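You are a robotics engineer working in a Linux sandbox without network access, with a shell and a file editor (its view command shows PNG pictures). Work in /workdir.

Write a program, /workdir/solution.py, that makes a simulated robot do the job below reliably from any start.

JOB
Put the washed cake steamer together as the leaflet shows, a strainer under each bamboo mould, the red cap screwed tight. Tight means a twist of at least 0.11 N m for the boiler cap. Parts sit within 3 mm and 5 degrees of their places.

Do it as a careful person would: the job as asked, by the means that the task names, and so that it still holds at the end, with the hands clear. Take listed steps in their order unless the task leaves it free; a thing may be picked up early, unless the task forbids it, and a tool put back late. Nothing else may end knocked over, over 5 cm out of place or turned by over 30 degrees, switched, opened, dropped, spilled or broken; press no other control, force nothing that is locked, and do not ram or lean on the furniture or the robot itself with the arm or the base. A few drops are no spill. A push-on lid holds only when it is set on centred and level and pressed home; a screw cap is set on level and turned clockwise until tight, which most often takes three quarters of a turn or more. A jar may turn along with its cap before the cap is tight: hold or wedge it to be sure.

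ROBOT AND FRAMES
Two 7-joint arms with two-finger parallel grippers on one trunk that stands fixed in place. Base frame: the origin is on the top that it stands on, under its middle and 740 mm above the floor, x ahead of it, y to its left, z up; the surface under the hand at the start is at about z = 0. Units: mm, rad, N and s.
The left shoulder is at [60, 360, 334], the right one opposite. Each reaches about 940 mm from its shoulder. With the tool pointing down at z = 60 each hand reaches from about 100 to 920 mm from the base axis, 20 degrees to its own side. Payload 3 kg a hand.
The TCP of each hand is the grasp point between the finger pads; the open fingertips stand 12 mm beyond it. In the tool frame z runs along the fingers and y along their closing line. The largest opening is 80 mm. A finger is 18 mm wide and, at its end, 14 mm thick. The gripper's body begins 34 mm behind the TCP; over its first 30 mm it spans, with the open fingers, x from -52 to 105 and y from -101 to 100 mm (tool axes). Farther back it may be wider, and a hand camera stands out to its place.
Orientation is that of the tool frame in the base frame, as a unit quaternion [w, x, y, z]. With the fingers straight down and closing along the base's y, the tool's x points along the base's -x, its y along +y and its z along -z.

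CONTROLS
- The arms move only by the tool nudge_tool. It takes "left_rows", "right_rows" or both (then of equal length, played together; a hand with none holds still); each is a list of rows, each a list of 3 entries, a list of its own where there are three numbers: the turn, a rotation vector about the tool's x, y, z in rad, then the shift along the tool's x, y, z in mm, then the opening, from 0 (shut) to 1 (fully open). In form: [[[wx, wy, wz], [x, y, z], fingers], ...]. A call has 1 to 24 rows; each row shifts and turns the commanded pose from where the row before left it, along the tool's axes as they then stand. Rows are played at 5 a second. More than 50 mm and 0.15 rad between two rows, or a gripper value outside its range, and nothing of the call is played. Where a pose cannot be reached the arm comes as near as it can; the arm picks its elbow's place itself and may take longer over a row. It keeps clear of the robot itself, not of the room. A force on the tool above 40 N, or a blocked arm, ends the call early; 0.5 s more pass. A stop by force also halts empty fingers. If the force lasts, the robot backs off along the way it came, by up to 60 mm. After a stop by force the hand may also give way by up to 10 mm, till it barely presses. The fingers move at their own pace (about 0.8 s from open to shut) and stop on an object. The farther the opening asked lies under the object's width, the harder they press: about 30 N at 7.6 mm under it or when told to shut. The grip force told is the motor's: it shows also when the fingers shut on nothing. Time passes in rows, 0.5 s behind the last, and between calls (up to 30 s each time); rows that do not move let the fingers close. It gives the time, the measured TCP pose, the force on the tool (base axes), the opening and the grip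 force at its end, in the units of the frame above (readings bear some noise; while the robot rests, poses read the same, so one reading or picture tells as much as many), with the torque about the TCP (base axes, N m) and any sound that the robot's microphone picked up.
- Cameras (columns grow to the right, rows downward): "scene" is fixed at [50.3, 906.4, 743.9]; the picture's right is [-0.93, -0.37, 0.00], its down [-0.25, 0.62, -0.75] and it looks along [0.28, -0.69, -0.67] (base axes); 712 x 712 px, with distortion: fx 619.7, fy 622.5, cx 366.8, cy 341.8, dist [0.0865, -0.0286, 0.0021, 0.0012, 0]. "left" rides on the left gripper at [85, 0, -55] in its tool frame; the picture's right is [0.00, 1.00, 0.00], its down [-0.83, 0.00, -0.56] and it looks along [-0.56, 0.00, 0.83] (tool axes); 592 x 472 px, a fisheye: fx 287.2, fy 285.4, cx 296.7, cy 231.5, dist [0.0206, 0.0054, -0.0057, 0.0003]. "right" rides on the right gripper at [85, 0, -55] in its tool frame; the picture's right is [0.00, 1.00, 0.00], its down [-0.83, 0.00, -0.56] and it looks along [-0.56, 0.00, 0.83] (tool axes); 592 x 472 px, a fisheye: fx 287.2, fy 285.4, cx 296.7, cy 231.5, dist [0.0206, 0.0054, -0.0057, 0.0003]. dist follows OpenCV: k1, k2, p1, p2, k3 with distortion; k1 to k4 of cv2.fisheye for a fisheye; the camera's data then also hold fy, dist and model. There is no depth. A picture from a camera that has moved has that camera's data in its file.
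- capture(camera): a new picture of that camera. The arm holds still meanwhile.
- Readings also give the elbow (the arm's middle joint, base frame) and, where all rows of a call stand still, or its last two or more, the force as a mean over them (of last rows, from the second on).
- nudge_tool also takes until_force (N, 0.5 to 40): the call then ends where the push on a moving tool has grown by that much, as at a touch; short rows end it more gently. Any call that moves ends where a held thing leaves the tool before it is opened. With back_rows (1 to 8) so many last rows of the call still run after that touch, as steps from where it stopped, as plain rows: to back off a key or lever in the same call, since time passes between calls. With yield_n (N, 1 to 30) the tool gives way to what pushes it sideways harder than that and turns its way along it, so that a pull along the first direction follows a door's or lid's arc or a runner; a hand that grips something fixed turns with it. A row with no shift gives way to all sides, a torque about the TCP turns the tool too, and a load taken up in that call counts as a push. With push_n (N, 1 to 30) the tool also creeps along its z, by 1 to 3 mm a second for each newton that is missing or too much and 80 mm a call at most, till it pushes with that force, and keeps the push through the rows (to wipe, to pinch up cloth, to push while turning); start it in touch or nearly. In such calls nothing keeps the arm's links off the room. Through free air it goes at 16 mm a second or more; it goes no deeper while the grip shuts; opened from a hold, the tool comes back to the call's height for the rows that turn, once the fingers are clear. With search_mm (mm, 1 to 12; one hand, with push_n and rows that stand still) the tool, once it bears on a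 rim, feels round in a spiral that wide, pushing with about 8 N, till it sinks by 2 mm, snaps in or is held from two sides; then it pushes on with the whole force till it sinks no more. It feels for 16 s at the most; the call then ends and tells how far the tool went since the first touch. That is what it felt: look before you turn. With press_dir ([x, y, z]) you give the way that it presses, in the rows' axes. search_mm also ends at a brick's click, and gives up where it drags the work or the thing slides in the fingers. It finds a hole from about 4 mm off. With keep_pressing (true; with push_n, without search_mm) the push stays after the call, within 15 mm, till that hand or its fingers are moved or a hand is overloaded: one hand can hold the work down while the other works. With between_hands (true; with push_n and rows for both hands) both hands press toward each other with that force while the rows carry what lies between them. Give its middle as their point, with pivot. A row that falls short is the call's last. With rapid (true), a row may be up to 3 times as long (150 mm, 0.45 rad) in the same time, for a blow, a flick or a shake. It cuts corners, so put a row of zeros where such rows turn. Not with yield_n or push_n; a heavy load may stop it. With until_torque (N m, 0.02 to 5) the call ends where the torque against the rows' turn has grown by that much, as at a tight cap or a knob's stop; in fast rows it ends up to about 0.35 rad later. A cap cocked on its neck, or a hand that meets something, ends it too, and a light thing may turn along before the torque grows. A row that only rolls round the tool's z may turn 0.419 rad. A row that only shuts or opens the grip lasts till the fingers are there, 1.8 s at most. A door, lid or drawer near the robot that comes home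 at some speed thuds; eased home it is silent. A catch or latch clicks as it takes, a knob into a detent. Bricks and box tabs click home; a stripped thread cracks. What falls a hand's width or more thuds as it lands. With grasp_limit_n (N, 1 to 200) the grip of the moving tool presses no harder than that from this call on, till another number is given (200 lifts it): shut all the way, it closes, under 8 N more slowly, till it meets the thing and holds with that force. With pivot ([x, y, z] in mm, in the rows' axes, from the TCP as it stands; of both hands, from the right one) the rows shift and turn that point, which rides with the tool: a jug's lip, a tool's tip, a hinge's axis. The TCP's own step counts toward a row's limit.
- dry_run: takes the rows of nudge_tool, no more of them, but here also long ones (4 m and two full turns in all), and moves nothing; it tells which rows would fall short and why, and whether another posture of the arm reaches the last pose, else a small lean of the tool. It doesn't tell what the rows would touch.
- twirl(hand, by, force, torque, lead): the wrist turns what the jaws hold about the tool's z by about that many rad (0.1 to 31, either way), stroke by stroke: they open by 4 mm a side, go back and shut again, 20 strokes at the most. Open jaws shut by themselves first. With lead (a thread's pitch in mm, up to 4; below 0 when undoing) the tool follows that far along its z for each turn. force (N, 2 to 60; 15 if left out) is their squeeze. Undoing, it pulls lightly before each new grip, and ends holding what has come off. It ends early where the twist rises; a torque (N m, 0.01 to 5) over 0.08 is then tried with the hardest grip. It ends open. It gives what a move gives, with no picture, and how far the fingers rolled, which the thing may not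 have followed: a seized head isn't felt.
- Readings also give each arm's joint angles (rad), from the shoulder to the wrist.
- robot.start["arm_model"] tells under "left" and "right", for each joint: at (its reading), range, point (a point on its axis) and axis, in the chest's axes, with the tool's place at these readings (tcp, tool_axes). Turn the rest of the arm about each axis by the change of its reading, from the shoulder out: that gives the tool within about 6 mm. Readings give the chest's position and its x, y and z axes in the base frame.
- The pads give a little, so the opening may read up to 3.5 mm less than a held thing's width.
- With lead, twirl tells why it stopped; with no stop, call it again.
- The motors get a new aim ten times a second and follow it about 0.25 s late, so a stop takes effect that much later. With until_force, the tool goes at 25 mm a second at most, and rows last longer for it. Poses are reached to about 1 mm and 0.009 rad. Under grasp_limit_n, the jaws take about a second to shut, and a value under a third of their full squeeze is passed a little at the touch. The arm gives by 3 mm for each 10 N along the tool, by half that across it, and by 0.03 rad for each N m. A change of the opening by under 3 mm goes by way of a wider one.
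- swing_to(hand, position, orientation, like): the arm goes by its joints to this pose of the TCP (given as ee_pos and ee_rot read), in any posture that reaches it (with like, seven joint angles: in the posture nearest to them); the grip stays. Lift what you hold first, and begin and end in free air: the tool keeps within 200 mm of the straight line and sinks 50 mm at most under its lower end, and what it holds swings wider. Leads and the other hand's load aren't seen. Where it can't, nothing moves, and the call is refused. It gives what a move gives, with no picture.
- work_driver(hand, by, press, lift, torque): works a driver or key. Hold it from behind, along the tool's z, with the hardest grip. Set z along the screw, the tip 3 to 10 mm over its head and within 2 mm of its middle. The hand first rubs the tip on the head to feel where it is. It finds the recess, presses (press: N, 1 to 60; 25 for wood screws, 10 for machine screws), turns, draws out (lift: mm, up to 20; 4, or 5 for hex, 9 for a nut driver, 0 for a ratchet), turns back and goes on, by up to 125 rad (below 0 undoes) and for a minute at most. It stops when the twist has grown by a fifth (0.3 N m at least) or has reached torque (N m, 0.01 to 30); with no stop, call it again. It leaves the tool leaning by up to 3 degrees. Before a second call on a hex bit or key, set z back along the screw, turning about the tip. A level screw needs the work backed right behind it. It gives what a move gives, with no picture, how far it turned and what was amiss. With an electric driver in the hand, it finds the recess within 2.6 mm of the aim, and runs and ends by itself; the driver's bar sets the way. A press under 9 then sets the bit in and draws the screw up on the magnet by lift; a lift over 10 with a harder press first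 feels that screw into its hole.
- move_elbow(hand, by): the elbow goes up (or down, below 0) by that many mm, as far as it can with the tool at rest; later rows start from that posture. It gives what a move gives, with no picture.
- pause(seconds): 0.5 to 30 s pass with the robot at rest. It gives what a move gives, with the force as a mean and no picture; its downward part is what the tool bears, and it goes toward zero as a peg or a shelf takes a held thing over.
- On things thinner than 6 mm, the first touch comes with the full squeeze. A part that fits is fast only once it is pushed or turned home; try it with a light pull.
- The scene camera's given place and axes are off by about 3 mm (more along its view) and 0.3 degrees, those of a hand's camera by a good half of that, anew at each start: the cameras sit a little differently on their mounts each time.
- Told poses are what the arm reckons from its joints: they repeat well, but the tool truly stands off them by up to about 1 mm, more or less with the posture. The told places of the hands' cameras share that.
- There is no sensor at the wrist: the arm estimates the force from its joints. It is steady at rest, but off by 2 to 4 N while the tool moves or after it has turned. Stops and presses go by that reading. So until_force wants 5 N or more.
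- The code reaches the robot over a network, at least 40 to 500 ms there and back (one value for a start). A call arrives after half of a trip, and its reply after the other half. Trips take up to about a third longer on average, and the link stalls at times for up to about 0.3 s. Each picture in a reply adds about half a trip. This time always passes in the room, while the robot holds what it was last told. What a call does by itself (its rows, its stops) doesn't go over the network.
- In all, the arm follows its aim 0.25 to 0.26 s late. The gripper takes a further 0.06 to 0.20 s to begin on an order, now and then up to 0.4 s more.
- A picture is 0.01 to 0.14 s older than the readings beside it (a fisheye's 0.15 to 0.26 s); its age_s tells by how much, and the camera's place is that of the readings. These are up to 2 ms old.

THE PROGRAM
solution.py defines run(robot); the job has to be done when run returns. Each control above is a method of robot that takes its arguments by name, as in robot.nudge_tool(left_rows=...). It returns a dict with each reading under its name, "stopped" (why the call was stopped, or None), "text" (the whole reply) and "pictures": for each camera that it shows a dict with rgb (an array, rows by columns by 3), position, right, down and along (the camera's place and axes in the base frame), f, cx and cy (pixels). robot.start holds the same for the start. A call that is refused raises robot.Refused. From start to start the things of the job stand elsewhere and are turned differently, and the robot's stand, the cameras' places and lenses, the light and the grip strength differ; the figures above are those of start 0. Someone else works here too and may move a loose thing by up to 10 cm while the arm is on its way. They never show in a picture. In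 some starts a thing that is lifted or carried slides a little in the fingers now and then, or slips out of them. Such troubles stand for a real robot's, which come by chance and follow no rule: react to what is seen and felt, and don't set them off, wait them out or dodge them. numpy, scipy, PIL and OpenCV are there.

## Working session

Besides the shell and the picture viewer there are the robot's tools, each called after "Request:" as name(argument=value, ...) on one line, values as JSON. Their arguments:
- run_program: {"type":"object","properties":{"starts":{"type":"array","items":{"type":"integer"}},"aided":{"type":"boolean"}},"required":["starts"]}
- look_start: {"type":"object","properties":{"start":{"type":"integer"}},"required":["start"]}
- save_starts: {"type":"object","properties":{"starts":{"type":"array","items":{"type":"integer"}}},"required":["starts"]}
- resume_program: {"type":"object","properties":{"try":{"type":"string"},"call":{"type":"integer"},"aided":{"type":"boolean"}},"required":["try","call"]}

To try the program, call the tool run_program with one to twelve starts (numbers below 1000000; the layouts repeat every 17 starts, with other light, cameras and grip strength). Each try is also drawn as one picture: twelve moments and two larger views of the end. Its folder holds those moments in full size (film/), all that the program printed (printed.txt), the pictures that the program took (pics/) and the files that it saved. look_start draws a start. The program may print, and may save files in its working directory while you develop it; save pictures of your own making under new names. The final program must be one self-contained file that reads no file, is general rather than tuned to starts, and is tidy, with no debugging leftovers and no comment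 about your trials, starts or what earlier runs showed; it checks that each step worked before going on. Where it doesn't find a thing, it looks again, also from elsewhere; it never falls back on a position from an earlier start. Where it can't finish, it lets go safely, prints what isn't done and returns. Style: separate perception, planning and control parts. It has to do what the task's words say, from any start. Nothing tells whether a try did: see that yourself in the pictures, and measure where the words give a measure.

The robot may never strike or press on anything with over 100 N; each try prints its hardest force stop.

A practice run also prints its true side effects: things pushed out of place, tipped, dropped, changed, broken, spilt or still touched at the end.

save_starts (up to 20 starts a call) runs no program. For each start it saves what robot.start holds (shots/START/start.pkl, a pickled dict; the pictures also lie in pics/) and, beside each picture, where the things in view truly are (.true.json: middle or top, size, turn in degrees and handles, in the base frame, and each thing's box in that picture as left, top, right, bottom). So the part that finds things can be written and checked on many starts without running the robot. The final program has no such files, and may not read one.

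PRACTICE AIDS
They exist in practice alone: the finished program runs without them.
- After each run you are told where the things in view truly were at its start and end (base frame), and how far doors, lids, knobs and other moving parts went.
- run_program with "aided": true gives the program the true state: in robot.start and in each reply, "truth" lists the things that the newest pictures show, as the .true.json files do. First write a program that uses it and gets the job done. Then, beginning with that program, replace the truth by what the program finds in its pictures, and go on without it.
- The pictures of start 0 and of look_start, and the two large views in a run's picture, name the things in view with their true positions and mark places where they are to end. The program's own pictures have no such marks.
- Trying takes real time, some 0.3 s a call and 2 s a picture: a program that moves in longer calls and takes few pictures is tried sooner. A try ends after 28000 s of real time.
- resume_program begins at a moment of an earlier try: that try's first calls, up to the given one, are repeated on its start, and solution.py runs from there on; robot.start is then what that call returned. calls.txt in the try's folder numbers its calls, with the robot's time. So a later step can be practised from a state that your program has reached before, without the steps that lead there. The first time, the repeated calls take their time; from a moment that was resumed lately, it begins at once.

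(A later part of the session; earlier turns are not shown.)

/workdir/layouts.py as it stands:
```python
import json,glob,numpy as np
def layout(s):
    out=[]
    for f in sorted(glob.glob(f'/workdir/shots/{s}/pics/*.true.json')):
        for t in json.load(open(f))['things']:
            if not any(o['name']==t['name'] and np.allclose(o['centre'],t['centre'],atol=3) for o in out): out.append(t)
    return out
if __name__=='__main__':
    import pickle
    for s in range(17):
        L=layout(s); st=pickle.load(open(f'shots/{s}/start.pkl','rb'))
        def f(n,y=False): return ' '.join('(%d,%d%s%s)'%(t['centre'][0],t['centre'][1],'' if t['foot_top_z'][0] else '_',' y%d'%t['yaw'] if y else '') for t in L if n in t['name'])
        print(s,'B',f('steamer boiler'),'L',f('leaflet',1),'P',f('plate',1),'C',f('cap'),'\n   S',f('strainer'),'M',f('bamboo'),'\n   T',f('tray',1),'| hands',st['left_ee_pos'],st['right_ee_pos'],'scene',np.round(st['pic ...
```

```bash
cd /workdir && ls && wc -l src/*.py dev/*.py fake.py && cat src/25_plan.py
```

```text
build.py
dev
ed.py
explore_base.py
fake.py
geo.py
kin0.py
layouts.py
logs.py
m1.py
m10.py
m11.py
m12.py
m13.py
m14.py
m15.py
m16.py
m17.py
m18.py
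m19.py
m2.py
m20.py
m21.py
m22.py
m23.py
m24.py
m25.py
m3.py
m30.py
m31.py
m32.py
m33.py
m34.py
m35.py
m4.py
m5.py
m6.py
m7.py
m8.py
m9.py
my
pdata.py
pics
probes
runs
sheet.py
shots
solution.py
src
start0
t_arm.py
t_feas.py
t_way.py
t_why.py
t_why2.py
   125 src/00_head.py
   166 src/05_things.py
   133 src/10_view.py
   124 src/12_shapes.py
    96 src/14_fit.py
    66 src/15_map.py
   206 src/16_sight.py
   115 src/20_arm.py
   470 src/25_plan.py
   128 src/30_hand.py
   440 src/35_job.py
    63 dev/aided.py
    65 dev/log.py
    50 dev/probe1.py
    45 dev/probe2.py
    27 dev/truthsight.py
    80 fake.py
  2399 total


# ======================================================================================
# Planning: free space and ways through it
# ======================================================================================

def solids_in(scene, without=None):
    """Everything that the arms must not touch. Till the table has been surveyed, all that could stand on it."""
    solids = scene.fixtures() + [Solid(wall, (500, 2000), -1000, 2000, (500, 0)) for wall in scene.walls]
    if not scene.surveyed:
        return solids + [Solid(pose(), (330, 900), 0, 125, (470, 0)), Solid(pose(), (130, 900), 0, 275, (700, 0))]
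    for tray, side in itertools.product(scene.trays, (-1, 1)):
        solids += [Solid(tray, (3, TRAY_HALF[1]), 0, TRAY_RIM, (side * (TRAY_HALF[0] - 3), 0)),
                   Solid(tray, (TRAY_HALF[0], 3), 0, TRAY_RIM, (0, side * (TRAY_HALF[1] - 3)))]
    return solids + scene.boiler_solids() + scene.thing_solids(without)


def load_balls(kind, grasp):
    """Balls that cover a held thing, in the tool frame; grasp is the tool's pose in the thing's frame."""
    if kind is PLATE:
        centres, radius = list(itertools.product(np.linspace(-88, 88, 7), np.linspace(-69, 69, 6), [12])), 19
    else:
        count = int(np.ceil(kind.height / 25))
        centres, radius = [(0, 0, (k + 0.5) * kind.height / count) for k in range(count)], kind.radius + 2
    return np.column_stack([carry(invert(grasp), centres), np.full(len(centres), radius)])


def bulk(arm, q):
    """Balls that cover a whole arm, in the base frame."""
    frames = arm.frames(q)
    hand = np.array([(0, -62, -62, 56), (0, 62, -62, 56), (0, 0, -62, 58), (85, 0, -68, 35), (0, -35, -5, 35),
                     (0, 35, -5, 35)], float)
    return np.vstack([np.column_stack([arm.ball_centres(frames), arm.radii]),
                      np.column_stack([carry(frames[8], hand[:, :3]), hand[:, 3]])])


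@dataclass(frozen=True)
class Margins:
    arm: float       # what the links, the gripper's body and the fingers or the load keep from things
    body: float
    finger: float
    floor: float     # the height that they all keep
    robot: float     # what they keep from the robot beyond what its own control demands


TRAVEL = Margins(18, 20, 18, 85, 11)
HOVER = Margins(16, 14, 12, 0, 0)
WORK = Margins(14, 4.5, 2, -20, 0)
SEATING = Margins(14, 4.5, -15, -20, 0)     # over a seat the fingers are free by design, and close to its face


class Space:
    """The room that one arm has, with its fingers at some width and perhaps a load, among solids and the other arm.

    A room of zero means that the margins are just kept. The load also stays out of the solids in no_load_in.
    """

    AMPLE = 25.0
    OWN_GAP, OTHER_GAP, FOOT_RADIUS, FOOT_HEIGHT = 21.0, 36.0, 104.0, 165.0    # the control halts an arm at these

    def __init__(self, arm, solids, other, width, margins, load=None, no_load_in=()):
        self.arm, self.solids, self.other, self.margins, self.no_load_in = arm, solids, other, margins, no_load_in
        self.feet = [Solid(pose(arm.shoulder * [1, side, 0]), self.FOOT_RADIUS, 0, self.FOOT_HEIGHT) for side in (1, -1)]
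        hand = hand_balls(width)
        self.tool_balls = hand if load is None else np.vstack([hand, load])
        self.body, self.hand, self.load = slice(len(hand) - FINGER_BALLS), slice(len(hand)), slice(len(hand), None)
        self.tool_reach = self.tool_balls[:, 3] + margins.finger
        self.tool_reach[self.body] += margins.body - margins.finger

    def room_among(self, centres, reach, solids):
        """Least free distance between each set of balls and some solids."""
        points, reaches = centres.reshape(-1, 3), np.tile(reach, len(centres))
        room = np.full(len(points), self.AMPLE)
        watch = reach.max() + self.AMPLE
        low, high = points.min(0) - watch, points.max(0) + watch
        for solid in solids:
            if (solid.centre + solid.extent > low).all() and (solid.centre - solid.extent < high).all():
                near = np.flatnonzero(np.abs(points[:, 2] - solid.centre[2]) < solid.extent[2] + watch)
                near = near[(np.abs(points[near, :2] - solid.centre[:2]) < solid.extent[:2] + watch).all(1)]
                room[near] = np.minimum(room[near], solid.distance(points[near]) - reaches[near])
        return room.reshape(len(centres), -1).min(1)

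    def room_from_other_arm(self, centres, radii):
        points, reach = centres.reshape(-1, 3), radii + self.OTHER_GAP + self.margins.robot
        watch = self.other[:, 3:] + reach.max() + self.AMPLE
        near = self.other[((self.other[:, :3] + watch > points.min(0)) & (self.other[:, :3] - watch < points.max(0))).all(1)]
        if not len(near):
            return self.AMPLE
        return ((cdist(points, near[:, :3]) - near[:, 3]).min(1).reshape(len(centres), -1) - reach).min(1)

    def room_of_tool(self, poses):
        centres, radii = carry(poses, self.tool_balls[:, :3]), self.tool_balls[:, 3]
        room = np.minimum(self.room_among(centres, self.tool_reach, self.solids), self.room_from_other_arm(centres, radii))
        room = np.minimum(room, self.room_among(centres[:, self.hand], radii[self.hand] + self.margins.robot, self.feet))
        room = np.minimum(room, (centres[:, self.body, 2] - self.tool_reach[self.body]).min(1) - TRAY_FLOOR)
        if self.no_load_in:
            room = np.minimum(room, self.room_among(centres[:, self.load], self.tool_reach[self.load], self.no_load_in))
        return np.minimum(room, (centres[..., 2] - radii).min(1) - self.margins.floor)

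    def room_of_arm(self, frames):
        """The room of the links, and that between the far end of the arm and its own near end."""
        arm, margins = self.arm, self.margins
        centres = arm.ball_centres(frames)
        moving, radii = centres[:, arm.link > 1], arm.radii[arm.link > 1]
        room = np.minimum(self.room_among(moving, radii + margins.arm, self.solids), self.room_from_other_arm(moving, radii))
        room = np.minimum(room, self.room_among(moving, radii + margins.robot, self.feet))
        room = np.minimum(room, (moving[..., 2] - radii).min(1) - max(margins.floor, TRAY_RIM + margins.arm))
        tool = self.tool_balls[::2]
        for balls, radii, near_end in ((carry(frames[:, 8], tool[:, :3]), tool[:, 3], (arm.link > 0) & (arm.link <= 4)),
                                       (centres[:, arm.link >= 5], arm.radii[arm.link >= 5], arm.link <= 2)):
            own = centres[:, near_end]
            squares = ((balls ** 2).sum(-1)[:, :, None] + (own ** 2).sum(-1)[:, None]
                       - 2 * balls @ np.swapaxes(own, 1, 2))
            gaps = np.sqrt(np.maximum(squares, 0)) - radii[:, None] - arm.radii[near_end]
            room = np.minimum(room, gaps.min((1, 2)) - self.OWN_GAP - margins.robot)
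        return room

    def room(self, q):
        frames = self.arm.frames(q)
        return np.minimum(self.room_of_tool(frames[:, 8]), self.room_of_arm(frames))


JOINT_WEIGHT = np.array([1.0, 1.0, 0.8, 0.8, 0.5, 0.5, 0.25])


def effort(a, b):
    return np.linalg.norm((a - b) * JOINT_WEIGHT, axis=-1)


def joint_line(a, b):
    return a + np.linspace(0, 1, int(effort(a, b) / 0.02) + 3)[:, None] * (b - a)


def swings_along(arm, a, b):
    """Cuts a joint move into pieces in which the tool keeps near the straight line, as swing_to wants it."""
    tools = arm.tool_pose(joint_line(a, b))
    straight = np.array([tools[0], *between(tools[0], tools[-1], len(tools) - 1)])
    tilts, strays = np.linalg.norm((tools - straight)[:, :3, 2:], axis=1).max(0)
    sinks = straight[:, 2, 3].min() - tools[:, 2, 3].min()
    if strays < 130 and tilts < 0.25 and sinks < 25:
        return [b]
    return swings_along(arm, a, (a + b) / 2) + swings_along(arm, (a + b) / 2, b)


def find_way(space, start, goal, rng, upright=None, most_lean=np.pi):
    """Postures to swing through from start to goal, by a lazily checked road map; None if there is no way.

    upright is the load's axis in the tool frame, which may lean by most_lean at the most.
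    """
    arm = space.arm
    end_rooms = np.minimum(space.room(np.array([start, goal])), 0) - 1

    def free(q):
        needed = np.minimum(0, np.minimum(end_rooms[0] + 100 * effort(q, start), end_rooms[1] + 100 * effort(q, goal)))
        level = True if upright is None else arm.tool_pose(q)[:, 2, :3] @ upright > np.cos(most_lean)
        return (space.room(q) >= needed) & level

    def raised(q):
        return arm.track(q, [shifted(arm.tool_pose(q), rise * UP) for rise in (40, 80, 130, 190, 260)])[0]

    def levelled(q):
        if upright is None:
            return q
        tools = arm.tool_pose(q)
        tools[:, :3, :3] = turn(np.cross(tools[:, :3, :3] @ upright, UP)) @ tools[:, :3, :3]
        return arm.track(q, [tools])[0][:, 0]

    anchors = np.vstack([start, goal, raised(start), raised(goal)])
    for spread in (0.0, 0.2, 0.3, 0.3, 0.45, 0.6, 0.8, 1.2):
        ends = anchors[rng.integers(len(anchors), size=(2, 160))]
        fresh = ends[0] + rng.random((160, 1)) * (ends[1] - ends[0]) + rng.normal(0, spread, (160, 7))
        fresh = np.clip(levelled(np.clip(fresh, arm.low, arm.high)), arm.low + 0.1, arm.high - 0.1)
        nodes = np.vstack([anchors, fresh[free(fresh)][:40 if spread else 0]])
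        cost = effort(nodes[:, None], nodes[None]) + 0.3
        cost[2:][arm.slack(nodes[2:]) < 0.03] = np.inf
        known = {}
        for _ in range(200):
            length, before = dijkstra(cost, indices=0, return_predecessors=True)
            if not np.isfinite(length[1]):
                break
            route = [1]
            while route[0] != 0:
                route.insert(0, before[route[0]])
            for i, j in zip(route, route[1:]):
                if (i, j) not in known:
                    line = joint_line(nodes[i], nodes[j])
                    known[i, j] = free(line[2::6]).all() and free(line).all()
                if not known[i, j]:
                    cost[i, j] = cost[j, i] = np.inf
                    break
            else:
                return [q for i, j in zip(route, route[1:]) for q in swings_along(arm, nodes[i], nodes[j])]
    return None


# ======================================================================================
# Planning: grasps
# ======================================================================================

FINGER_GAP = 6.5
JOINT_SLACK = 0.07
YAWS = np.radians(np.arange(0, 360, 7.5))


def opening_for(kind):
    return 2 * (kind.radius + (2 if kind is PLATE else 1) * FINGER_GAP)


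def awkwardness(arm, q):
    """A cost for postures near joint limits, with a low or flung-out elbow or a twisted shoulder."""
    return (0.12 / np.maximum(arm.slack(q), 0.02) + 0.15 * np.abs(q[..., 2]) + 0.1 * np.abs(q[..., 4])
            + 0.6 * np.maximum(np.abs(q[..., 1]) - 0.9, 0) + 0.5 * np.maximum(np.abs(q[..., 0]) - 1.7, 0))


def tightness(room):
    return 10 / (np.maximum(room, 0) + 2.5)


@dataclass
class Approach:
    """A way to work: swing to the posture at the first pose, go across to the second and straight down to the third."""
    side: str
    posture: np.ndarray
    poses: np.ndarray
    cost: float
    choice: int                     # the number of its target
    stance: np.ndarray = None       # of a grip: how the thing is to stand when it is let go


def first_free(space, poses, directions, distances):
    """Each pose shifted along its direction by the least of the distances that frees the tool; nan if none does."""
    freed = np.full_like(poses, np.nan)
    for distance in distances:
        waiting = np.flatnonzero(np.isnan(freed[:, 0, 0]) & np.isfinite(poses[:, 0, 0]))
        if len(waiting):
            tried = shifted(poses, distance * directions)[waiting]
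            free = space.room_of_tool(tried) > 1
            freed[waiting[free]] = tried[free]
    return freed


def away_from_posts(arm, poses):
    """The level shifts that bring tool poses to an easy distance from the stand and the arms' feet."""
    posts, easy = np.array([arm.shoulder, arm.shoulder * [1, -1, 1], np.zeros(3)]), np.array([235.0, 235.0, 170.0])
    outward = (poses[:, None, :3, 3] - posts) * [1, 1, 0]
    return (unit(outward) * np.maximum(easy - np.linalg.norm(outward, axis=2), 0)[..., None]).sum(1)


def ways_in(hover, travel, targets, aside, seating):
    """The three poses of the approaches to tool poses, and the numbers of the targets that they belong to.

    Beside a post the last leg may slant, in the plane between the fingers. The first pose lies away from the posts,
    and by aside away from the camera's side.
    """
    ahead = unit(np.cross(targets[:, :3, 1], -UP) * [1, 1, 0])
    outward = (away_from_posts(hover.arm, targets) * ahead).sum(1)
    slanting = np.flatnonzero((np.abs(outward) > 35) & (not seating))
    slants = UP + np.sign(outward[slanting, None]) * ahead[slanting]
    for rise in (10, 22, 36) if len(slanting) else ():
        slants[hover.room_of_tool(shifted(targets[slanting], rise * np.nan_to_num(slants))) < -10] = np.nan
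    slanting, slants = slanting[np.isfinite(slants[:, 0])], slants[np.isfinite(slants[:, 0])]
    number = np.append(np.arange(len(targets)), slanting)
    above = first_free(hover, targets[number], np.vstack([np.tile(UP, (len(targets), 1)), slants]),
                       (60 if seating else 45) + np.array([0, 20, 45, 70, 100, 140]))
    first = shifted(above, away_from_posts(hover.arm, above) - aside * ahead[number])
    first = first_free(travel, first, UP, (0, 20, 40, 60, 85, 120))
    found = np.isfinite(first[:, 0, 0])
    return np.stack([first, above, targets[number]], 1)[found], number[found]


def approaches(work, hover, travel, targets, aside=0.0):
    """The best approaches to each of some tool poses."""
    if not len(targets):
        return []
    arm, tool_room = work.arm, work.room_of_tool(targets)
    choice = np.flatnonzero(tool_room > 0)
    corners, number = ways_in(hover, travel, targets[choice], aside, work.margins is SEATING)
    choice = choice[number]
    if not len(choice):
        return []
    number, q = arm.postures(corners[:, 2], 48)
    number, q = number[arm.slack(q) > JOINT_SLACK], q[arm.slack(q) > JOINT_SLACK]
    if not len(q):
        return []
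    room = np.minimum(tool_room[choice[number]], work.room_of_arm(arm.frames(q)))
    order = np.argsort(awkwardness(arm, q) + tightness(room))
    order = order[room[order] > 0]
    if not len(order):
        return []
    best = np.concatenate([order[number[order] == index][:16:3] for index in np.unique(number)])
    choice, corners, q, room = choice[number[best]], corners[number[best]], q[best], room[best]
    steps = [corners[:, k] + share * (corners[:, k - 1] - corners[:, k]) for k in (2, 1) for share in (0.25, 0.5, 0.75, 1)]
    path, short = arm.track(q, steps)
    room = np.minimum(room, work.room(path[:, :4].reshape(-1, 7)).reshape(len(q), -1).min(1))
    path = np.concatenate([q[:, None], path], 1)
    bustle = np.abs(np.diff(path, axis=1)).sum(1).max(1)
    good = np.flatnonzero((room > 0) & (short < 1) & (arm.slack(path).min(1) > JOINT_SLACK) & (bustle < 1.5))
    for space, index in ((travel, 8), (hover, 7), (hover, 6), (hover, 5)):
        good = good[space.room(path[good, index]) > 0] if len(good) else good
    slant = np.linalg.norm(unit(corners[:, 1, :3, 3] - corners[:, 2, :3, 3])[:, :2], axis=1)
    cost = tightness(room) + awkwardness(arm, path).max(1) + bustle + 0.4 * slant
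    return [Approach(arm.side, path[k, -1], corners[k], cost[k], choice[k]) for k in good]


@dataclass
class Grip:
    grasp: np.ndarray       # the tool's pose in the thing's frame
    cost: float
    spins: np.ndarray       # the turns about the thing's axis with which it may be used
    stance: np.ndarray      # the thing's pose over its seat when it is let go


def upright_grips(kind):
    """Leaning, off-centre and shallow grips are second best."""
    if kind is PLATE:
        styles = itertools.product((0, 10, -10, 20, 30), [0], [0])
    else:
        styles = itertools.product((0, 8, -8, 16, -16, -23, -29, 24, 32, 39, 46, 51), (0, -5, 5), (0, 4))
    return [Grip(pose([ahead, 0, kind.grip + higher], downward(0, np.radians(pitch))),
                 max(0.035 * pitch, -0.05 * pitch) + 0.14 * abs(ahead) + 0.15 * higher, YAWS, pose())
            for pitch, ahead, higher in styles]


def righting_grips(thing):
    """Grips that turn a fallen thing by about a quarter, as the hand leans one way to take it and the other to let go."""
    kind, lying = thing.kind, thing.quarters == 1
    fallen, grips = tipped(kind, thing.quarters * np.pi / 2), []
    level = invert(thing.pose) @ settled(thing, 0)
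    spin = turn_z(heading(level) * lying)
    for first, second in itertools.permutations((-48, -42, -29, -23, -16, 39, 46, 51, 61, 69), 2):
        angle = abs(first - second)
        if (80 if kind is MOULD else 68) <= angle <= 90:
            rotation = spin @ fallen[:3, :3].T @ downward(np.pi * (second > first), np.radians(first))
            grasp = pose([0, 0, kind.grip if lying else kind.height - kind.grip], rotation)
            stance = tipped(kind, thing.quarters * np.pi / 2 - np.radians(angle)) @ pose(rotation=spin.T)
            grips.append(Grip(grasp, 0.05 * (90 - angle) + 0.03 * abs(first + second), YAWS[:1] if lying else YAWS, stance))
    return grips


def spun(frame, grasp, angles):
    """The grasp on a thing at that frame, turned about the thing's axis by each of the angles."""
    return frame @ np.array(spins(np.degrees(angles), grasp))


class Planner:
    """Chooses arms, grasps and ways in the scene as it is known."""

    def __init__(self, scene, arms):
        self.scene, self.arms = scene, arms
        self.rng = np.random.default_rng(0)
        self.rest = {side: self.resting_posture(arm) for side, arm in arms.items()}

    @staticmethod
    def resting_posture(arm):
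        """Upright over the arm's own foot, where it is least in the other one's way."""
        _, postures = arm.postures(pose(arm.shoulder + [320, 0, 266], downward(0, 0.5))[None], 200)
        return postures[np.argmin(np.abs(postures[:, [0, 2]]).sum(1))]

    def space(self, side, width, margins, thing=None, grasp=None, other_posture=None):
        """The space of one arm beside the other at rest. A thing with a grasp is carried; one without is worked on."""
        other = self.arms[OTHER[side]]
        other_bulk = bulk(other, self.rest[other.side] if other_posture is None else other_posture)
        load = None if grasp is None else load_balls(thing.kind, grasp)
        no_load_in = []
        if load is not None and thing.kind is CAP:
            no_load_in = [Solid(self.scene.boiler, (95, BOILER_HALF[1] - 5), 0, 2000, (-45, 0))]
        return Space(self.arms[side], solids_in(self.scene, thing), other_bulk, width, margins, load, no_load_in)

    def spaces(self, side, margins, thing, grasp):
        """The spaces for the three legs of an approach to where a thing is gripped or set down."""
        width = opening_for(thing.kind)
        return (self.space(side, width, margins, thing), self.space(side, width, HOVER, thing, grasp),
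                self.space(side, width, TRAVEL, thing, grasp))

    def places(self, side, thing, grasp, seat, angles, stance):
        """Approaches that bring a thing, held by that grasp, to a stance on its seat, turned by any of the angles."""
        aside = 0 if thing.kind is PLATE else 25 + 45 * max(grasp[2, 0], 0)
        return approaches(*self.spaces(side, SEATING, thing, grasp), spun(seat, stance @ grasp, angles), aside)

    def pick(self, thing, seat, postures, avoid=()):
        """The best approach to grip a thing such that the same arm can then set it on the seat; None if none."""
        width, best, best_cost = opening_for(thing.kind), None, np.inf
        work = {side: self.space(side, width, WORK, thing) for side in self.arms}
        grips = sorted(righting_grips(thing) if thing.quarters else upright_grips(thing.kind), key=lambda grip: grip.cost)
        least_rest = 0.9        # what any approach costs besides its grip and its tightness
        for grip, side in itertools.product(grips, self.arms):
            if grip.cost + tightness(Space.AMPLE) + least_rest > best_cost:
                break
            targets = spun(thing.pose, grip.grasp, grip.spins)
            room = work[side].room_of_tool(targets)
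            worth = np.flatnonzero((room > 0) & (grip.cost + tightness(room) + least_rest < best_cost))
            picks = approaches(*self.spaces(side, WORK, thing, grip.grasp), targets[worth])
            picks = [way for way in picks if grip.cost + way.cost < best_cost
                     and not any(side == s and effort(way.posture, q) < 0.4 for s, q in avoid)]
            angles = YAWS if thing.kind is PLATE else YAWS[::2]
            places = picks and self.places(side, thing, grip.grasp, seat, angles, grip.stance)
            if not places:
                continue
            starts, ends = (np.array([way.posture for way in ways]) for ways in (picks, places))
            onward = 0.2 * effort(starts[:, None], ends[None]) + 0.4 * np.array([way.cost for way in places])
            if thing.kind is PLATE:
                mismatch = YAWS[[worth[way.choice] for way in picks], None] - YAWS[[way.choice for way in places]]
                onward[np.abs(wrap(mismatch, np.pi)) > 0.01] = np.inf
            cost = grip.cost + np.array([way.cost for way in picks]) + 0.12 * effort(starts, postures[side])
            cost += onward.min(1) - 0.4
            if cost.min() < best_cost:
                best, best_cost = replace(picks[cost.argmin()], stance=grip.stance), cost.min()
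        return best

    def place(self, side, thing, grasp, seat, posture, stance):
        """Approaches that set a held thing on its seat, the best first."""
        ways = self.places(side, thing, grasp, seat, np.array([0, np.pi]) if thing.kind is PLATE else YAWS, stance)
        return sorted(ways, key=lambda way: way.cost + 0.3 * effort(way.posture, posture))

    def hindrance(self, thing, seat, postures):
        """A loose neighbour without which the thing could be gripped, or None."""
        everything = self.scene.things
        distance = {other: np.linalg.norm(other.pose[:2, 3] - thing.pose[:2, 3]) for other in everything
                    if other is not thing and not other.fitted and other.kind is not PLATE}
        try:
            for other in sorted(distance, key=distance.get)[:3]:
                self.scene.things = [each for each in everything if each is not other]
                if distance[other] < 250 and self.pick(thing, seat, postures):
                    return other
        finally:
            self.scene.things = everything
        return None

    def free_spot(self, thing, away_from=None):
        """Where a small thing can stand with room all round, in easy reach."""
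        x, y = np.meshgrid(np.arange(250, 480, 10.0), np.arange(-520, 521, 10.0))
        points = np.column_stack([x.ravel(), y.ravel(), np.full(x.size, 10.0)])
        room = np.full(len(points), 110.0)
        for solid in solids_in(self.scene, thing):
            room = np.minimum(room, solid.distance(points) * (2.2 if solid.half[-1] < TRAY_RIM else 1))
        if away_from is not None:
            room = np.minimum(room, 0.5 * np.linalg.norm(points[:, :2] - away_from.pose[:2, 3], axis=1))
        on_tray = np.array([self.scene.ground(point) for point in points]) > 0
        worth = room + 30 * on_tray - 0.15 * np.abs(points[:, 0] - 390) - 0.05 * np.abs(points[:, 1] - thing.pose[1, 3])
        spot = points[worth.argmax()]
        return pose([spot[0], spot[1], self.scene.ground(spot)])

    def screwing(self, cap, postures):
        """The best approach to the cap from straight above."""
        grasp = pose([0, 0, CAP.grip], downward(0))
        targets = spun(pose(cap.pose[:3, 3]), grasp, YAWS)
        ways = [way for side in self.arms for way in approaches(*self.spaces(side, SEATING, cap, grasp), targets)]
        return min(ways, default=None, key=lambda way: way.cost + 0.3 * effort(way.posture, postures[way.side]))

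    def lookouts(self, point, height, postures, sides=("left", "right"), yaws=YAWS[::4]):
        """Arms and postures that hold a camera over a point, looking down; the best first."""
        found = []
        for side in sides:
            arm, space = self.arms[side], self.space(side, 80, TRAVEL)
            tools = np.array([pose(np.append(point[:2], height), downward(yaw, pitch)) @ pose(-HAND_CAMERA)
                              for yaw in yaws for pitch in (0.6, 0.3)])
            number, q = arm.postures(tools, 48)
            if len(q):
                room = space.room(q)
                cost = (awkwardness(arm, q) + tightness(room) + 0.3 * effort(q, postures[side]) + 0.7 * (number % 2)
                        + np.where((room > 0) & (arm.slack(q) > 0.08), 0, np.inf))
                found += [(cost[k], side, q[k]) for k in np.argsort(cost)[:20:5] if np.isfinite(cost[k])]
        return [(side, q) for _, side, q in sorted(found, key=lambda entry: entry[0])]

    def can_follow(self, side, posture, poses, width, thing, margins=WORK):
        """Whether the arm gets straight through these poses with nearly all of its margins left."""
        arm = self.arms[side]
        corners = [arm.tool_pose(posture), *poses]
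        path, short = arm.track(posture, [step for a, b in zip(corners, corners[1:]) for step in between(a, b, 5)])
        return short < 1.5 and self.space(side, width, margins, thing).room(path).min() > -1.5
```

```bash
cd /workdir && cat src/00_head.py src/05_things.py src/30_hand.py
```

```text
"""Assembles the putu cake steamer: cap, nozzle plate, four strainers, four bamboo moulds.

Units are mm, rad and N, in the robot's base frame. The file has four parts: geometry,
perception (what stands where), planning (postures and paths that touch nothing) and
control (moving, gripping, checking).
"""
import itertools
from dataclasses import dataclass, field, replace
from functools import cached_property

import cv2
import numpy as np
from scipy import ndimage
from scipy.sparse.csgraph import dijkstra
from scipy.spatial.distance import cdist
from scipy.spatial.transform import Rotation

# ======================================================================================
# Geometry
# ======================================================================================

UP = np.array([0.0, 0.0, 1.0])
OTHER = {"left": "right", "right": "left"}


def wrap(angle, period=2 * np.pi):
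    return (angle + period / 2) % period - period / 2


def unit(vector):
    return vector / (np.linalg.norm(vector, axis=-1, keepdims=True) + 1e-12)


def turn(rotation_vector):
    return Rotation.from_rotvec(rotation_vector).as_matrix()


def turn_z(angle):
    return turn(angle * UP)


def aligned(axis):
    """The least turn that takes z to the given direction."""
    across = np.cross(UP, unit(axis))
    return turn(unit(across) * np.arctan2(np.linalg.norm(across), unit(axis)[2]))


def pose(position=(0, 0, 0), rotation=np.eye(3)):
    T = np.eye(4)
    T[:3, :3], T[:3, 3] = rotation, position
    return T


def invert(T):
    inverse = np.zeros_like(T)
    inverse[..., :3, :3] = np.swapaxes(T[..., :3, :3], -1, -2)
    inverse[..., :3, 3] = -np.einsum("...ji,...j->...i", T[..., :3, :3], T[..., :3, 3])
    inverse[..., 3, 3] = 1
    return inverse


def carry(T, points):
    """Points given in the frame T (or in each of many frames), in T's parent frame."""
    return np.asarray(points, float) @ np.swapaxes(T[..., :3, :3], -1, -2) + T[..., None, :3, 3]


def shifted(T, offset):
    moved = np.array(T)
    moved[..., :3, 3] += offset
    return moved


def heading(T):
    return np.arctan2(T[1, 0], T[0, 0])


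def lean(T):
    """Angle between the frame's z and the vertical."""
    return np.arccos(np.clip(T[2, 2], -1, 1))


def downward(yaw, pitch=0.0):
    """Tool orientation with the fingers down and closing level; a positive pitch raises the camera."""
    return turn_z(yaw) @ np.diag([-1.0, 1.0, -1.0]) @ turn([0, pitch, 0])


def between(start, end, count):
    """Poses along the straight way from start to end, without the start."""
    spin = Rotation.from_matrix(start[:3, :3].T @ end[:3, :3]).as_rotvec()
    return [pose(start[:3, 3] + s * (end[:3, 3] - start[:3, 3]), start[:3, :3] @ turn(s * spin))
            for s in np.arange(1, count + 1) / count]


def separation(a, b):
    """Distance and angle between two poses."""
    return np.linalg.norm(a[:3, 3] - b[:3, 3]), Rotation.from_matrix(a[:3, :3].T @ b[:3, :3]).magnitude()


class Solid:
    """A box (half its length and width) or a cylinder (a radius) between two heights of a frame."""

    def __init__(self, frame, half, bottom, top, at=(0, 0)):
        self.rotation = frame[:3, :3]
        self.centre = carry(frame, [at[0], at[1], (bottom + top) / 2])[0]
        self.round = np.ndim(half) == 0
        self.half = np.append(half, (top - bottom) / 2)
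        self.extent = np.abs(self.rotation) @ np.append(np.ones(2) * half, self.half[-1])

    def distance(self, points):
        p = np.abs((points - self.centre) @ self.rotation)
        beyond = (np.stack([np.hypot(p[:, 0], p[:, 1]), p[:, 2]], 1) if self.round else p) - self.half
        return np.linalg.norm(np.maximum(beyond, 0), axis=1) + np.minimum(beyond.max(1), 0)

    def blocks(self, points, eye):
        """Whether it stands between the points and the eye."""
        ways, to_centre = unit(eye - points), self.centre - points
        along, size = (to_centre * ways).sum(1), np.linalg.norm(self.extent)
        near = np.flatnonzero(np.linalg.norm(to_centre - np.maximum(along, 0)[:, None] * ways, axis=1) < size)
        reach = np.clip(along[near, None] + size * np.linspace(-1, 1, 25), 4, np.linalg.norm(eye - points[near], axis=1)[:, None])
        probes = points[near, None] + reach[..., None] * ways[near, None]
        blocked = np.zeros(len(points), bool)
        blocked[near] = (self.distance(probes.reshape(-1, 3)).reshape(reach.shape) < 0.5).any(1)
        return blocked



# ======================================================================================
# The things of the job. Each frame has its origin in the middle of the thing's foot.
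# ======================================================================================

@dataclass(frozen=True)
class Kind:
    name: str
    radius: float     # where the fingers take it
    height: float
    grip: float       # height of the TCP over its foot
    overlap: float    # how far it goes down over what holds it


CAP = Kind("cap", 18.5, 18.0, 16.0, 5.0)
PLATE = Kind("nozzle plate", 14.0, 44.0, 35.0, 10.0)
STRAINER = Kind("strainer", 16.0, 19.0, 17.0, 15.0)
MOULD = Kind("mould", 22.5, 75.0, 55.0, 19.0)

BOILER_HALF, BOILER_RIM = np.array([134.8, 79.8]), 95.0     # x points from the middle to the neck
DECK_EDGE = 62.5
NECK, NECK_RADIUS, NECK_BORE = np.array([100.0, 0.0, 113.2]), 13.2, 9.9
CAP_SEAT = np.array([100.0, 0.0, 108.5])
THREAD_PITCH = 2.5
PLATE_SEAT = np.array([-35.0, 0.0, 86.5])
PLATE_HALF, PLATE_FACE = np.array([99.9, 80.8]), 10.8
NOZZLES = np.array([(x, y, 26.5) for x in (-58, 58) for y in (-42, 42)])
NOZZLE_RADIUS, NOZZLE_FOOT = 11.7, 13.0
TRAY_HALF, TRAY_FLOOR, TRAY_RIM = np.array([180.0, 160.0]), 4.0, 14.0
LEAFLET_HALF_WIDTH, LEAFLET_LENGTH, LEAFLET_LEAN = 211.0, 304.0, np.radians(30)   # origin under its front edge
COUNTS = {PLATE: 1, MOULD: 4, CAP: 1, STRAINER: 4}


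@dataclass(eq=False)
class Thing:
    kind: Kind
    pose: np.ndarray
    fitted: bool = False

    @property
    def middle(self):
        return self.pose[:3, 3] + self.pose[:3, 2] * self.kind.height / 2

    @property
    def quarters(self):
        """0 if it is upright, 1 if it lies on its side, 2 if it is upside down."""
        return round(lean(self.pose) / (np.pi / 2))


def tipped(kind, angle):
    """The pose of a round thing that is tipped about y by an angle and rests on the origin, its middle over it."""
    rotation = turn([0, angle, 0])
    height = abs(np.cos(angle)) * kind.height / 2 + abs(np.sin(angle)) * kind.radius
    return pose(height * UP - rotation[:, 2] * kind.height / 2, rotation)


def settled(thing, ground):
    """The pose in which a thing comes to rest on level ground."""
    axis = thing.pose[:3, 2]
    direction = np.arctan2(axis[1], axis[0]) if thing.quarters == 1 else heading(thing.pose)
    return pose([*thing.middle[:2], ground], turn_z(direction)) @ tipped(thing.kind, thing.quarters * np.pi / 2)


def foot_toward(thing, point):
    """The pose of a lying thing whose ends look alike, with the end that is nearer to a point taken as its foot."""
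    end_for_end = pose(thing.kind.height * UP, turn([np.pi, 0, 0]))
    return thing.pose @ end_for_end if (point - thing.middle) @ thing.pose[:3, 2] > 0 else thing.pose


def solids_of(thing):
    if thing.kind is not PLATE:
        return [Solid(thing.pose, thing.kind.radius, 0, thing.kind.height)]
    return ([Solid(thing.pose, PLATE_HALF, 0, PLATE_FACE), Solid(thing.pose, PLATE.radius, 0, PLATE.height)]
            + [Solid(thing.pose, NOZZLE_RADIUS, 0, nozzle[2], nozzle) for nozzle in NOZZLES])


def mast_solids(camera):
    """The stand between the arms. Its pole leans back, and toward the fixed camera where it carries that."""
    foot = np.array([0.0, 0.0, 107.0])
    tips = [np.array([-170.0, 0.0, 900.0])]
    if np.hypot(*camera[:2]) < 350:
        tips.append(camera - [130, 0, 150])
    solids = [Solid(pose(), 49, 0, 68), Solid(pose(), 32, 68, 88), Solid(pose(), (97, 25), 87, 108, (-24, 0)),
              Solid(pose(camera), 70, -70, 70)]
    for tip in tips:
        pole = pose(foot, aligned(tip - foot))
        solids += [Solid(pole, 22, 0, 150), Solid(pole, 40, 150, 400), Solid(pole, 65, 400, 1000)]
    return solids


def walls_beyond(balls):
    """Where the walls to the right and ahead could stand at the nearest, given some balls that are known to be free."""
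    return [pose([0, (balls[:, 1] - balls[:, 3]).min() - 25, 0], turn_z(-np.pi / 2)),
            pose([(balls[:, 0] + balls[:, 3]).max() + 25, 0, 0])]


@dataclass
class Scene:
    """What is known of the room. Its things are those whose places are known."""
    fixed_camera: np.ndarray
    shoulders: list
    boiler: np.ndarray = None
    leaflet: np.ndarray = None
    trays: list = field(default_factory=list)
    walls: list = field(default_factory=list)      # frames on the wall's foot, x into the wall
    things: list = field(default_factory=list)
    surveyed: bool = False
    disturbed: bool = False                        # whether something may have fallen over

    def loose(self, kind):
        return [thing for thing in self.things if thing.kind is kind and not thing.fitted]

    def missing(self, kind):
        return COUNTS[kind] - sum(thing.kind is kind for thing in self.things)

    def on_boiler(self, point):
        return self.boiler is not None and (np.abs(carry(invert(self.boiler), point)[0, :2]) < BOILER_HALF).all()

    def ground(self, point):
        """Height of the table, the tray or the boiler's top at a point."""
        if self.on_boiler(point):
            return PLATE_SEAT[2] + PLATE_FACE
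        on_tray = any((np.abs(carry(invert(tray), point)[0, :2]) < TRAY_HALF).all() for tray in self.trays)
        return TRAY_FLOOR if on_tray else 0.0

    def move_boiler(self, to):
        for thing in self.things:
            if thing.fitted:
                thing.pose = to @ invert(self.boiler) @ thing.pose
        self.boiler = to

    def fixtures(self):
        solids = mast_solids(self.fixed_camera)
        if self.leaflet is not None:
            sheet = self.leaflet @ pose(rotation=turn([0, LEAFLET_LEAN, 0]))
            solids.append(Solid(sheet, (60, LEAFLET_HALF_WIDTH + 4), 0, LEAFLET_LENGTH + 6, (57, 0)))
        return solids

    def boiler_solids(self):
        return [Solid(self.boiler, BOILER_HALF, 0, BOILER_RIM), Solid(self.boiler, NECK_RADIUS, 0, NECK[2], NECK)]

    def thing_solids(self, *without):
        return [solid for thing in self.things if thing not in without for solid in solids_of(thing)]


HAND_CAMERA = np.array([85.0, 0.0, -55.0])
FULL_OPENING = 80.0
FINGER_BALLS = 16


def hand_balls(width):
    """Balls (x, y, z, radius) that cover the gripper, in the tool frame; the fingers come last."""
    balls = [(x, y, -44, 10) for x in (-10.5, 10.5) for y in np.linspace(-91, 91, 14)]
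    balls += [(0, y, -62, 22) for y in np.linspace(-80, 80, 9)]
    balls += [(0, y, -86, 31 - abs(y) / 10) for y in np.linspace(-78, 78, 7)]
    balls += [(0, y, -108, 16) for y in (-88, -60, 60, 88)]
    balls += [(-46, y, z, 7) for y in (-10, 10) for z in (-50, -59, -68, -77)] + [(-34, y, -51, 7) for y in (-10, 10)]
    balls += [(x, y, z, 8.5) for x, z in ((86, -64), (96, -57), (103, -67), (93, -74)) for y in (-6, 6)]
    balls += [(72, 0, -76, 7), (58, 0, -82, 7), (44, 0, -88, 7)]
    for side in (-1, 1):
        y = width / 2
        balls += [(x, side * (y + 7), z, 7) for x in (-2.5, 2.5) for z in (5, -2)]
        balls += [(0, side * (y + out), z, 10.5) for out, z in ((10, -10), (14, -17), (17, -23), (17, -30))]
    return np.array(balls, float)




# ======================================================================================
# Control: one arm
# ======================================================================================

class Trouble(Exception):
    """A step did not work out; the job goes on from what is seen next."""


class Hand:
    """Moves one arm and keeps its latest readings."""

    def __init__(self, robot, side):
        self.robot, self.side = robot, side
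        self.arm = Arm(side, robot.start["arm_model"][side], np.array(robot.start["chest position"]))
        self.load, self.grasp = None, None      # what it holds, and the tool's pose in that thing's frame
        self.stance = None                      # how that thing is to stand when it is let go
        self.way_out = []                       # the poses that lead back to free air, the last one first
        self.read(robot.start)
        self.aim, self.opening = self.pose, FULL_OPENING

    def read(self, reply):
        w, x, y, z = reply[self.side + "_ee_rot"]
        self.pose = pose(reply[self.side + "_ee_pos"], Rotation.from_quat([x, y, z, w]).as_matrix())
        self.posture = self.arm.from_reading(reply[self.side + "_joint angles"])
        self.width = reply[self.side + "_width"]
        self.stopped = reply["stopped"]
        if self.load is not None:
            self.load.pose = self.pose @ invert(self.grasp)

    def stands_in(self, posture):
        """Whether the tool and the elbow are where they are in that posture."""
        here, there = self.arm.frames(np.array([self.posture, posture]))
        distance, angle = separation(here[8], there[8])
        return distance < 5 and angle < 0.03 and separation(here[4], there[4])[0] < 35

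    def has_lost_load(self):
        return self.load is not None and self.width < 2 * self.load.kind.radius - 8

    def check_hold(self):
        if self.has_lost_load():
            raise Trouble(f"the {self.load.kind.name} has left the fingers")

    def rows_through(self, poses):
        changes = (invert(a) @ b for a, b in zip([self.aim, *poses], poses))
        return [[Rotation.from_matrix(change[:3, :3]).as_rotvec().tolist(), change[:3, 3].tolist(),
                 min(self.opening / FULL_OPENING, 1.0)] for change in changes]

    def nudge(self, rows, **options):
        self.read(self.robot.nudge_tool(**{self.side + "_rows": rows}, **options))

    def reaches(self, corners):
        """Asks the robot whether the arm gets straight through these poses."""
        poses = [step for a, b in zip([self.aim, *corners], corners) for step in between(a, b, 4)]
        return "fall short" not in self.robot.dry_run(**{self.side + "_rows": self.rows_through(poses)})["text"]

    def move(self, target, step=15.0, until_force=None):
        """Straight to a pose. With until_force it tells whether it touched something on the way."""
        distance, angle = separation(self.aim, target)
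        start, way = self.aim[:3, 3], unit(target[:3, 3] - self.aim[:3, 3])
        poses = between(self.aim, target, int(max(distance / step, angle / 0.08)) + 1)
        for first in range(0, len(poses), 24):
            self.nudge(self.rows_through(poses[first:first + 24]), **({"until_force": until_force} if until_force else {}))
            self.aim = poses[first:first + 24][-1]
            touched = bool(until_force and self.stopped and "as was asked" in self.stopped)
            short = not touched and (self.stopped or separation(self.pose, self.aim)[0] > 5)
            if touched:
                self.aim = pose(start + way * ((self.pose[:3, 3] - start) @ way), self.aim[:3, :3])
            elif short:
                self.aim = self.pose
            self.check_hold()
            if short:
                raise Trouble(f"the {self.side} arm fell short: {self.stopped or 'out of reach'}")
            if touched:
                return True
        return False

    def enter(self, target, step=15.0, until_force=None):
        """Moves among the things, and notes the way back."""
        self.way_out.append(self.aim)
        return self.move(target, step, until_force)

    def back_out(self, step=15.0, legs=9):
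        for _ in range(min(legs, len(self.way_out))):
            self.move(self.way_out[-1], step)
            self.way_out.pop()

    def feel_in(self):
        """Feels for the seat under the held thing, and pushes it home."""
        self.nudge(self.rows_through([self.aim] * 3), push_n=10, search_mm=4, press_dir=(-self.pose[2, :3]).tolist())
        self.aim = self.pose
        self.check_hold()

    def swing(self, posture):
        target = self.arm.tool_pose(posture)
        x, y, z, w = Rotation.from_matrix(target[:3, :3]).as_quat()
        self.read(self.robot.swing_to(hand=self.side, position=target[:3, 3].tolist(), orientation=[w, x, y, z],
                                      like=self.arm.to_reading(posture).tolist()))
        self.aim = self.pose if self.stopped else target
        self.check_hold()
        if self.stopped:
            raise Trouble(f"the {self.side} arm was stopped: {self.stopped}")

    def set_fingers(self, opening):
        self.load = None
        if abs(opening - self.opening) > 3:
            self.opening = opening
            self.nudge(self.rows_through([self.aim]))
            if self.stopped:
                self.aim = self.pose

    def grip(self, thing, stance):
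        self.set_fingers(0.0)
        if abs(self.width - 2 * thing.kind.radius + 1) > 3:
            raise Trouble(f"the fingers shut to {self.width:.0f} mm, which is no {thing.kind.name}")
        self.load, self.grasp, self.stance = thing, invert(thing.pose) @ self.pose, stance

    def twirl(self, angle, torque):
        """Screws what stands between the fingers. Gives how far they rolled and whether the twist stopped them."""
        reply = self.robot.twirl(hand=self.side, by=angle, force=25, torque=torque, lead=THREAD_PITCH * np.sign(angle))
        self.read(reply)
        self.aim, self.opening = self.pose, self.width
        return reply["fingers rolled"], "rose to the torque" in reply["text"]

    def shot(self, picture=None):
        picture = picture or self.robot.capture(camera=self.side)["pictures"][self.side]
        return Shot(self.side, picture, self.pose, self.width, [] if self.load is None else solids_of(self.load))
```

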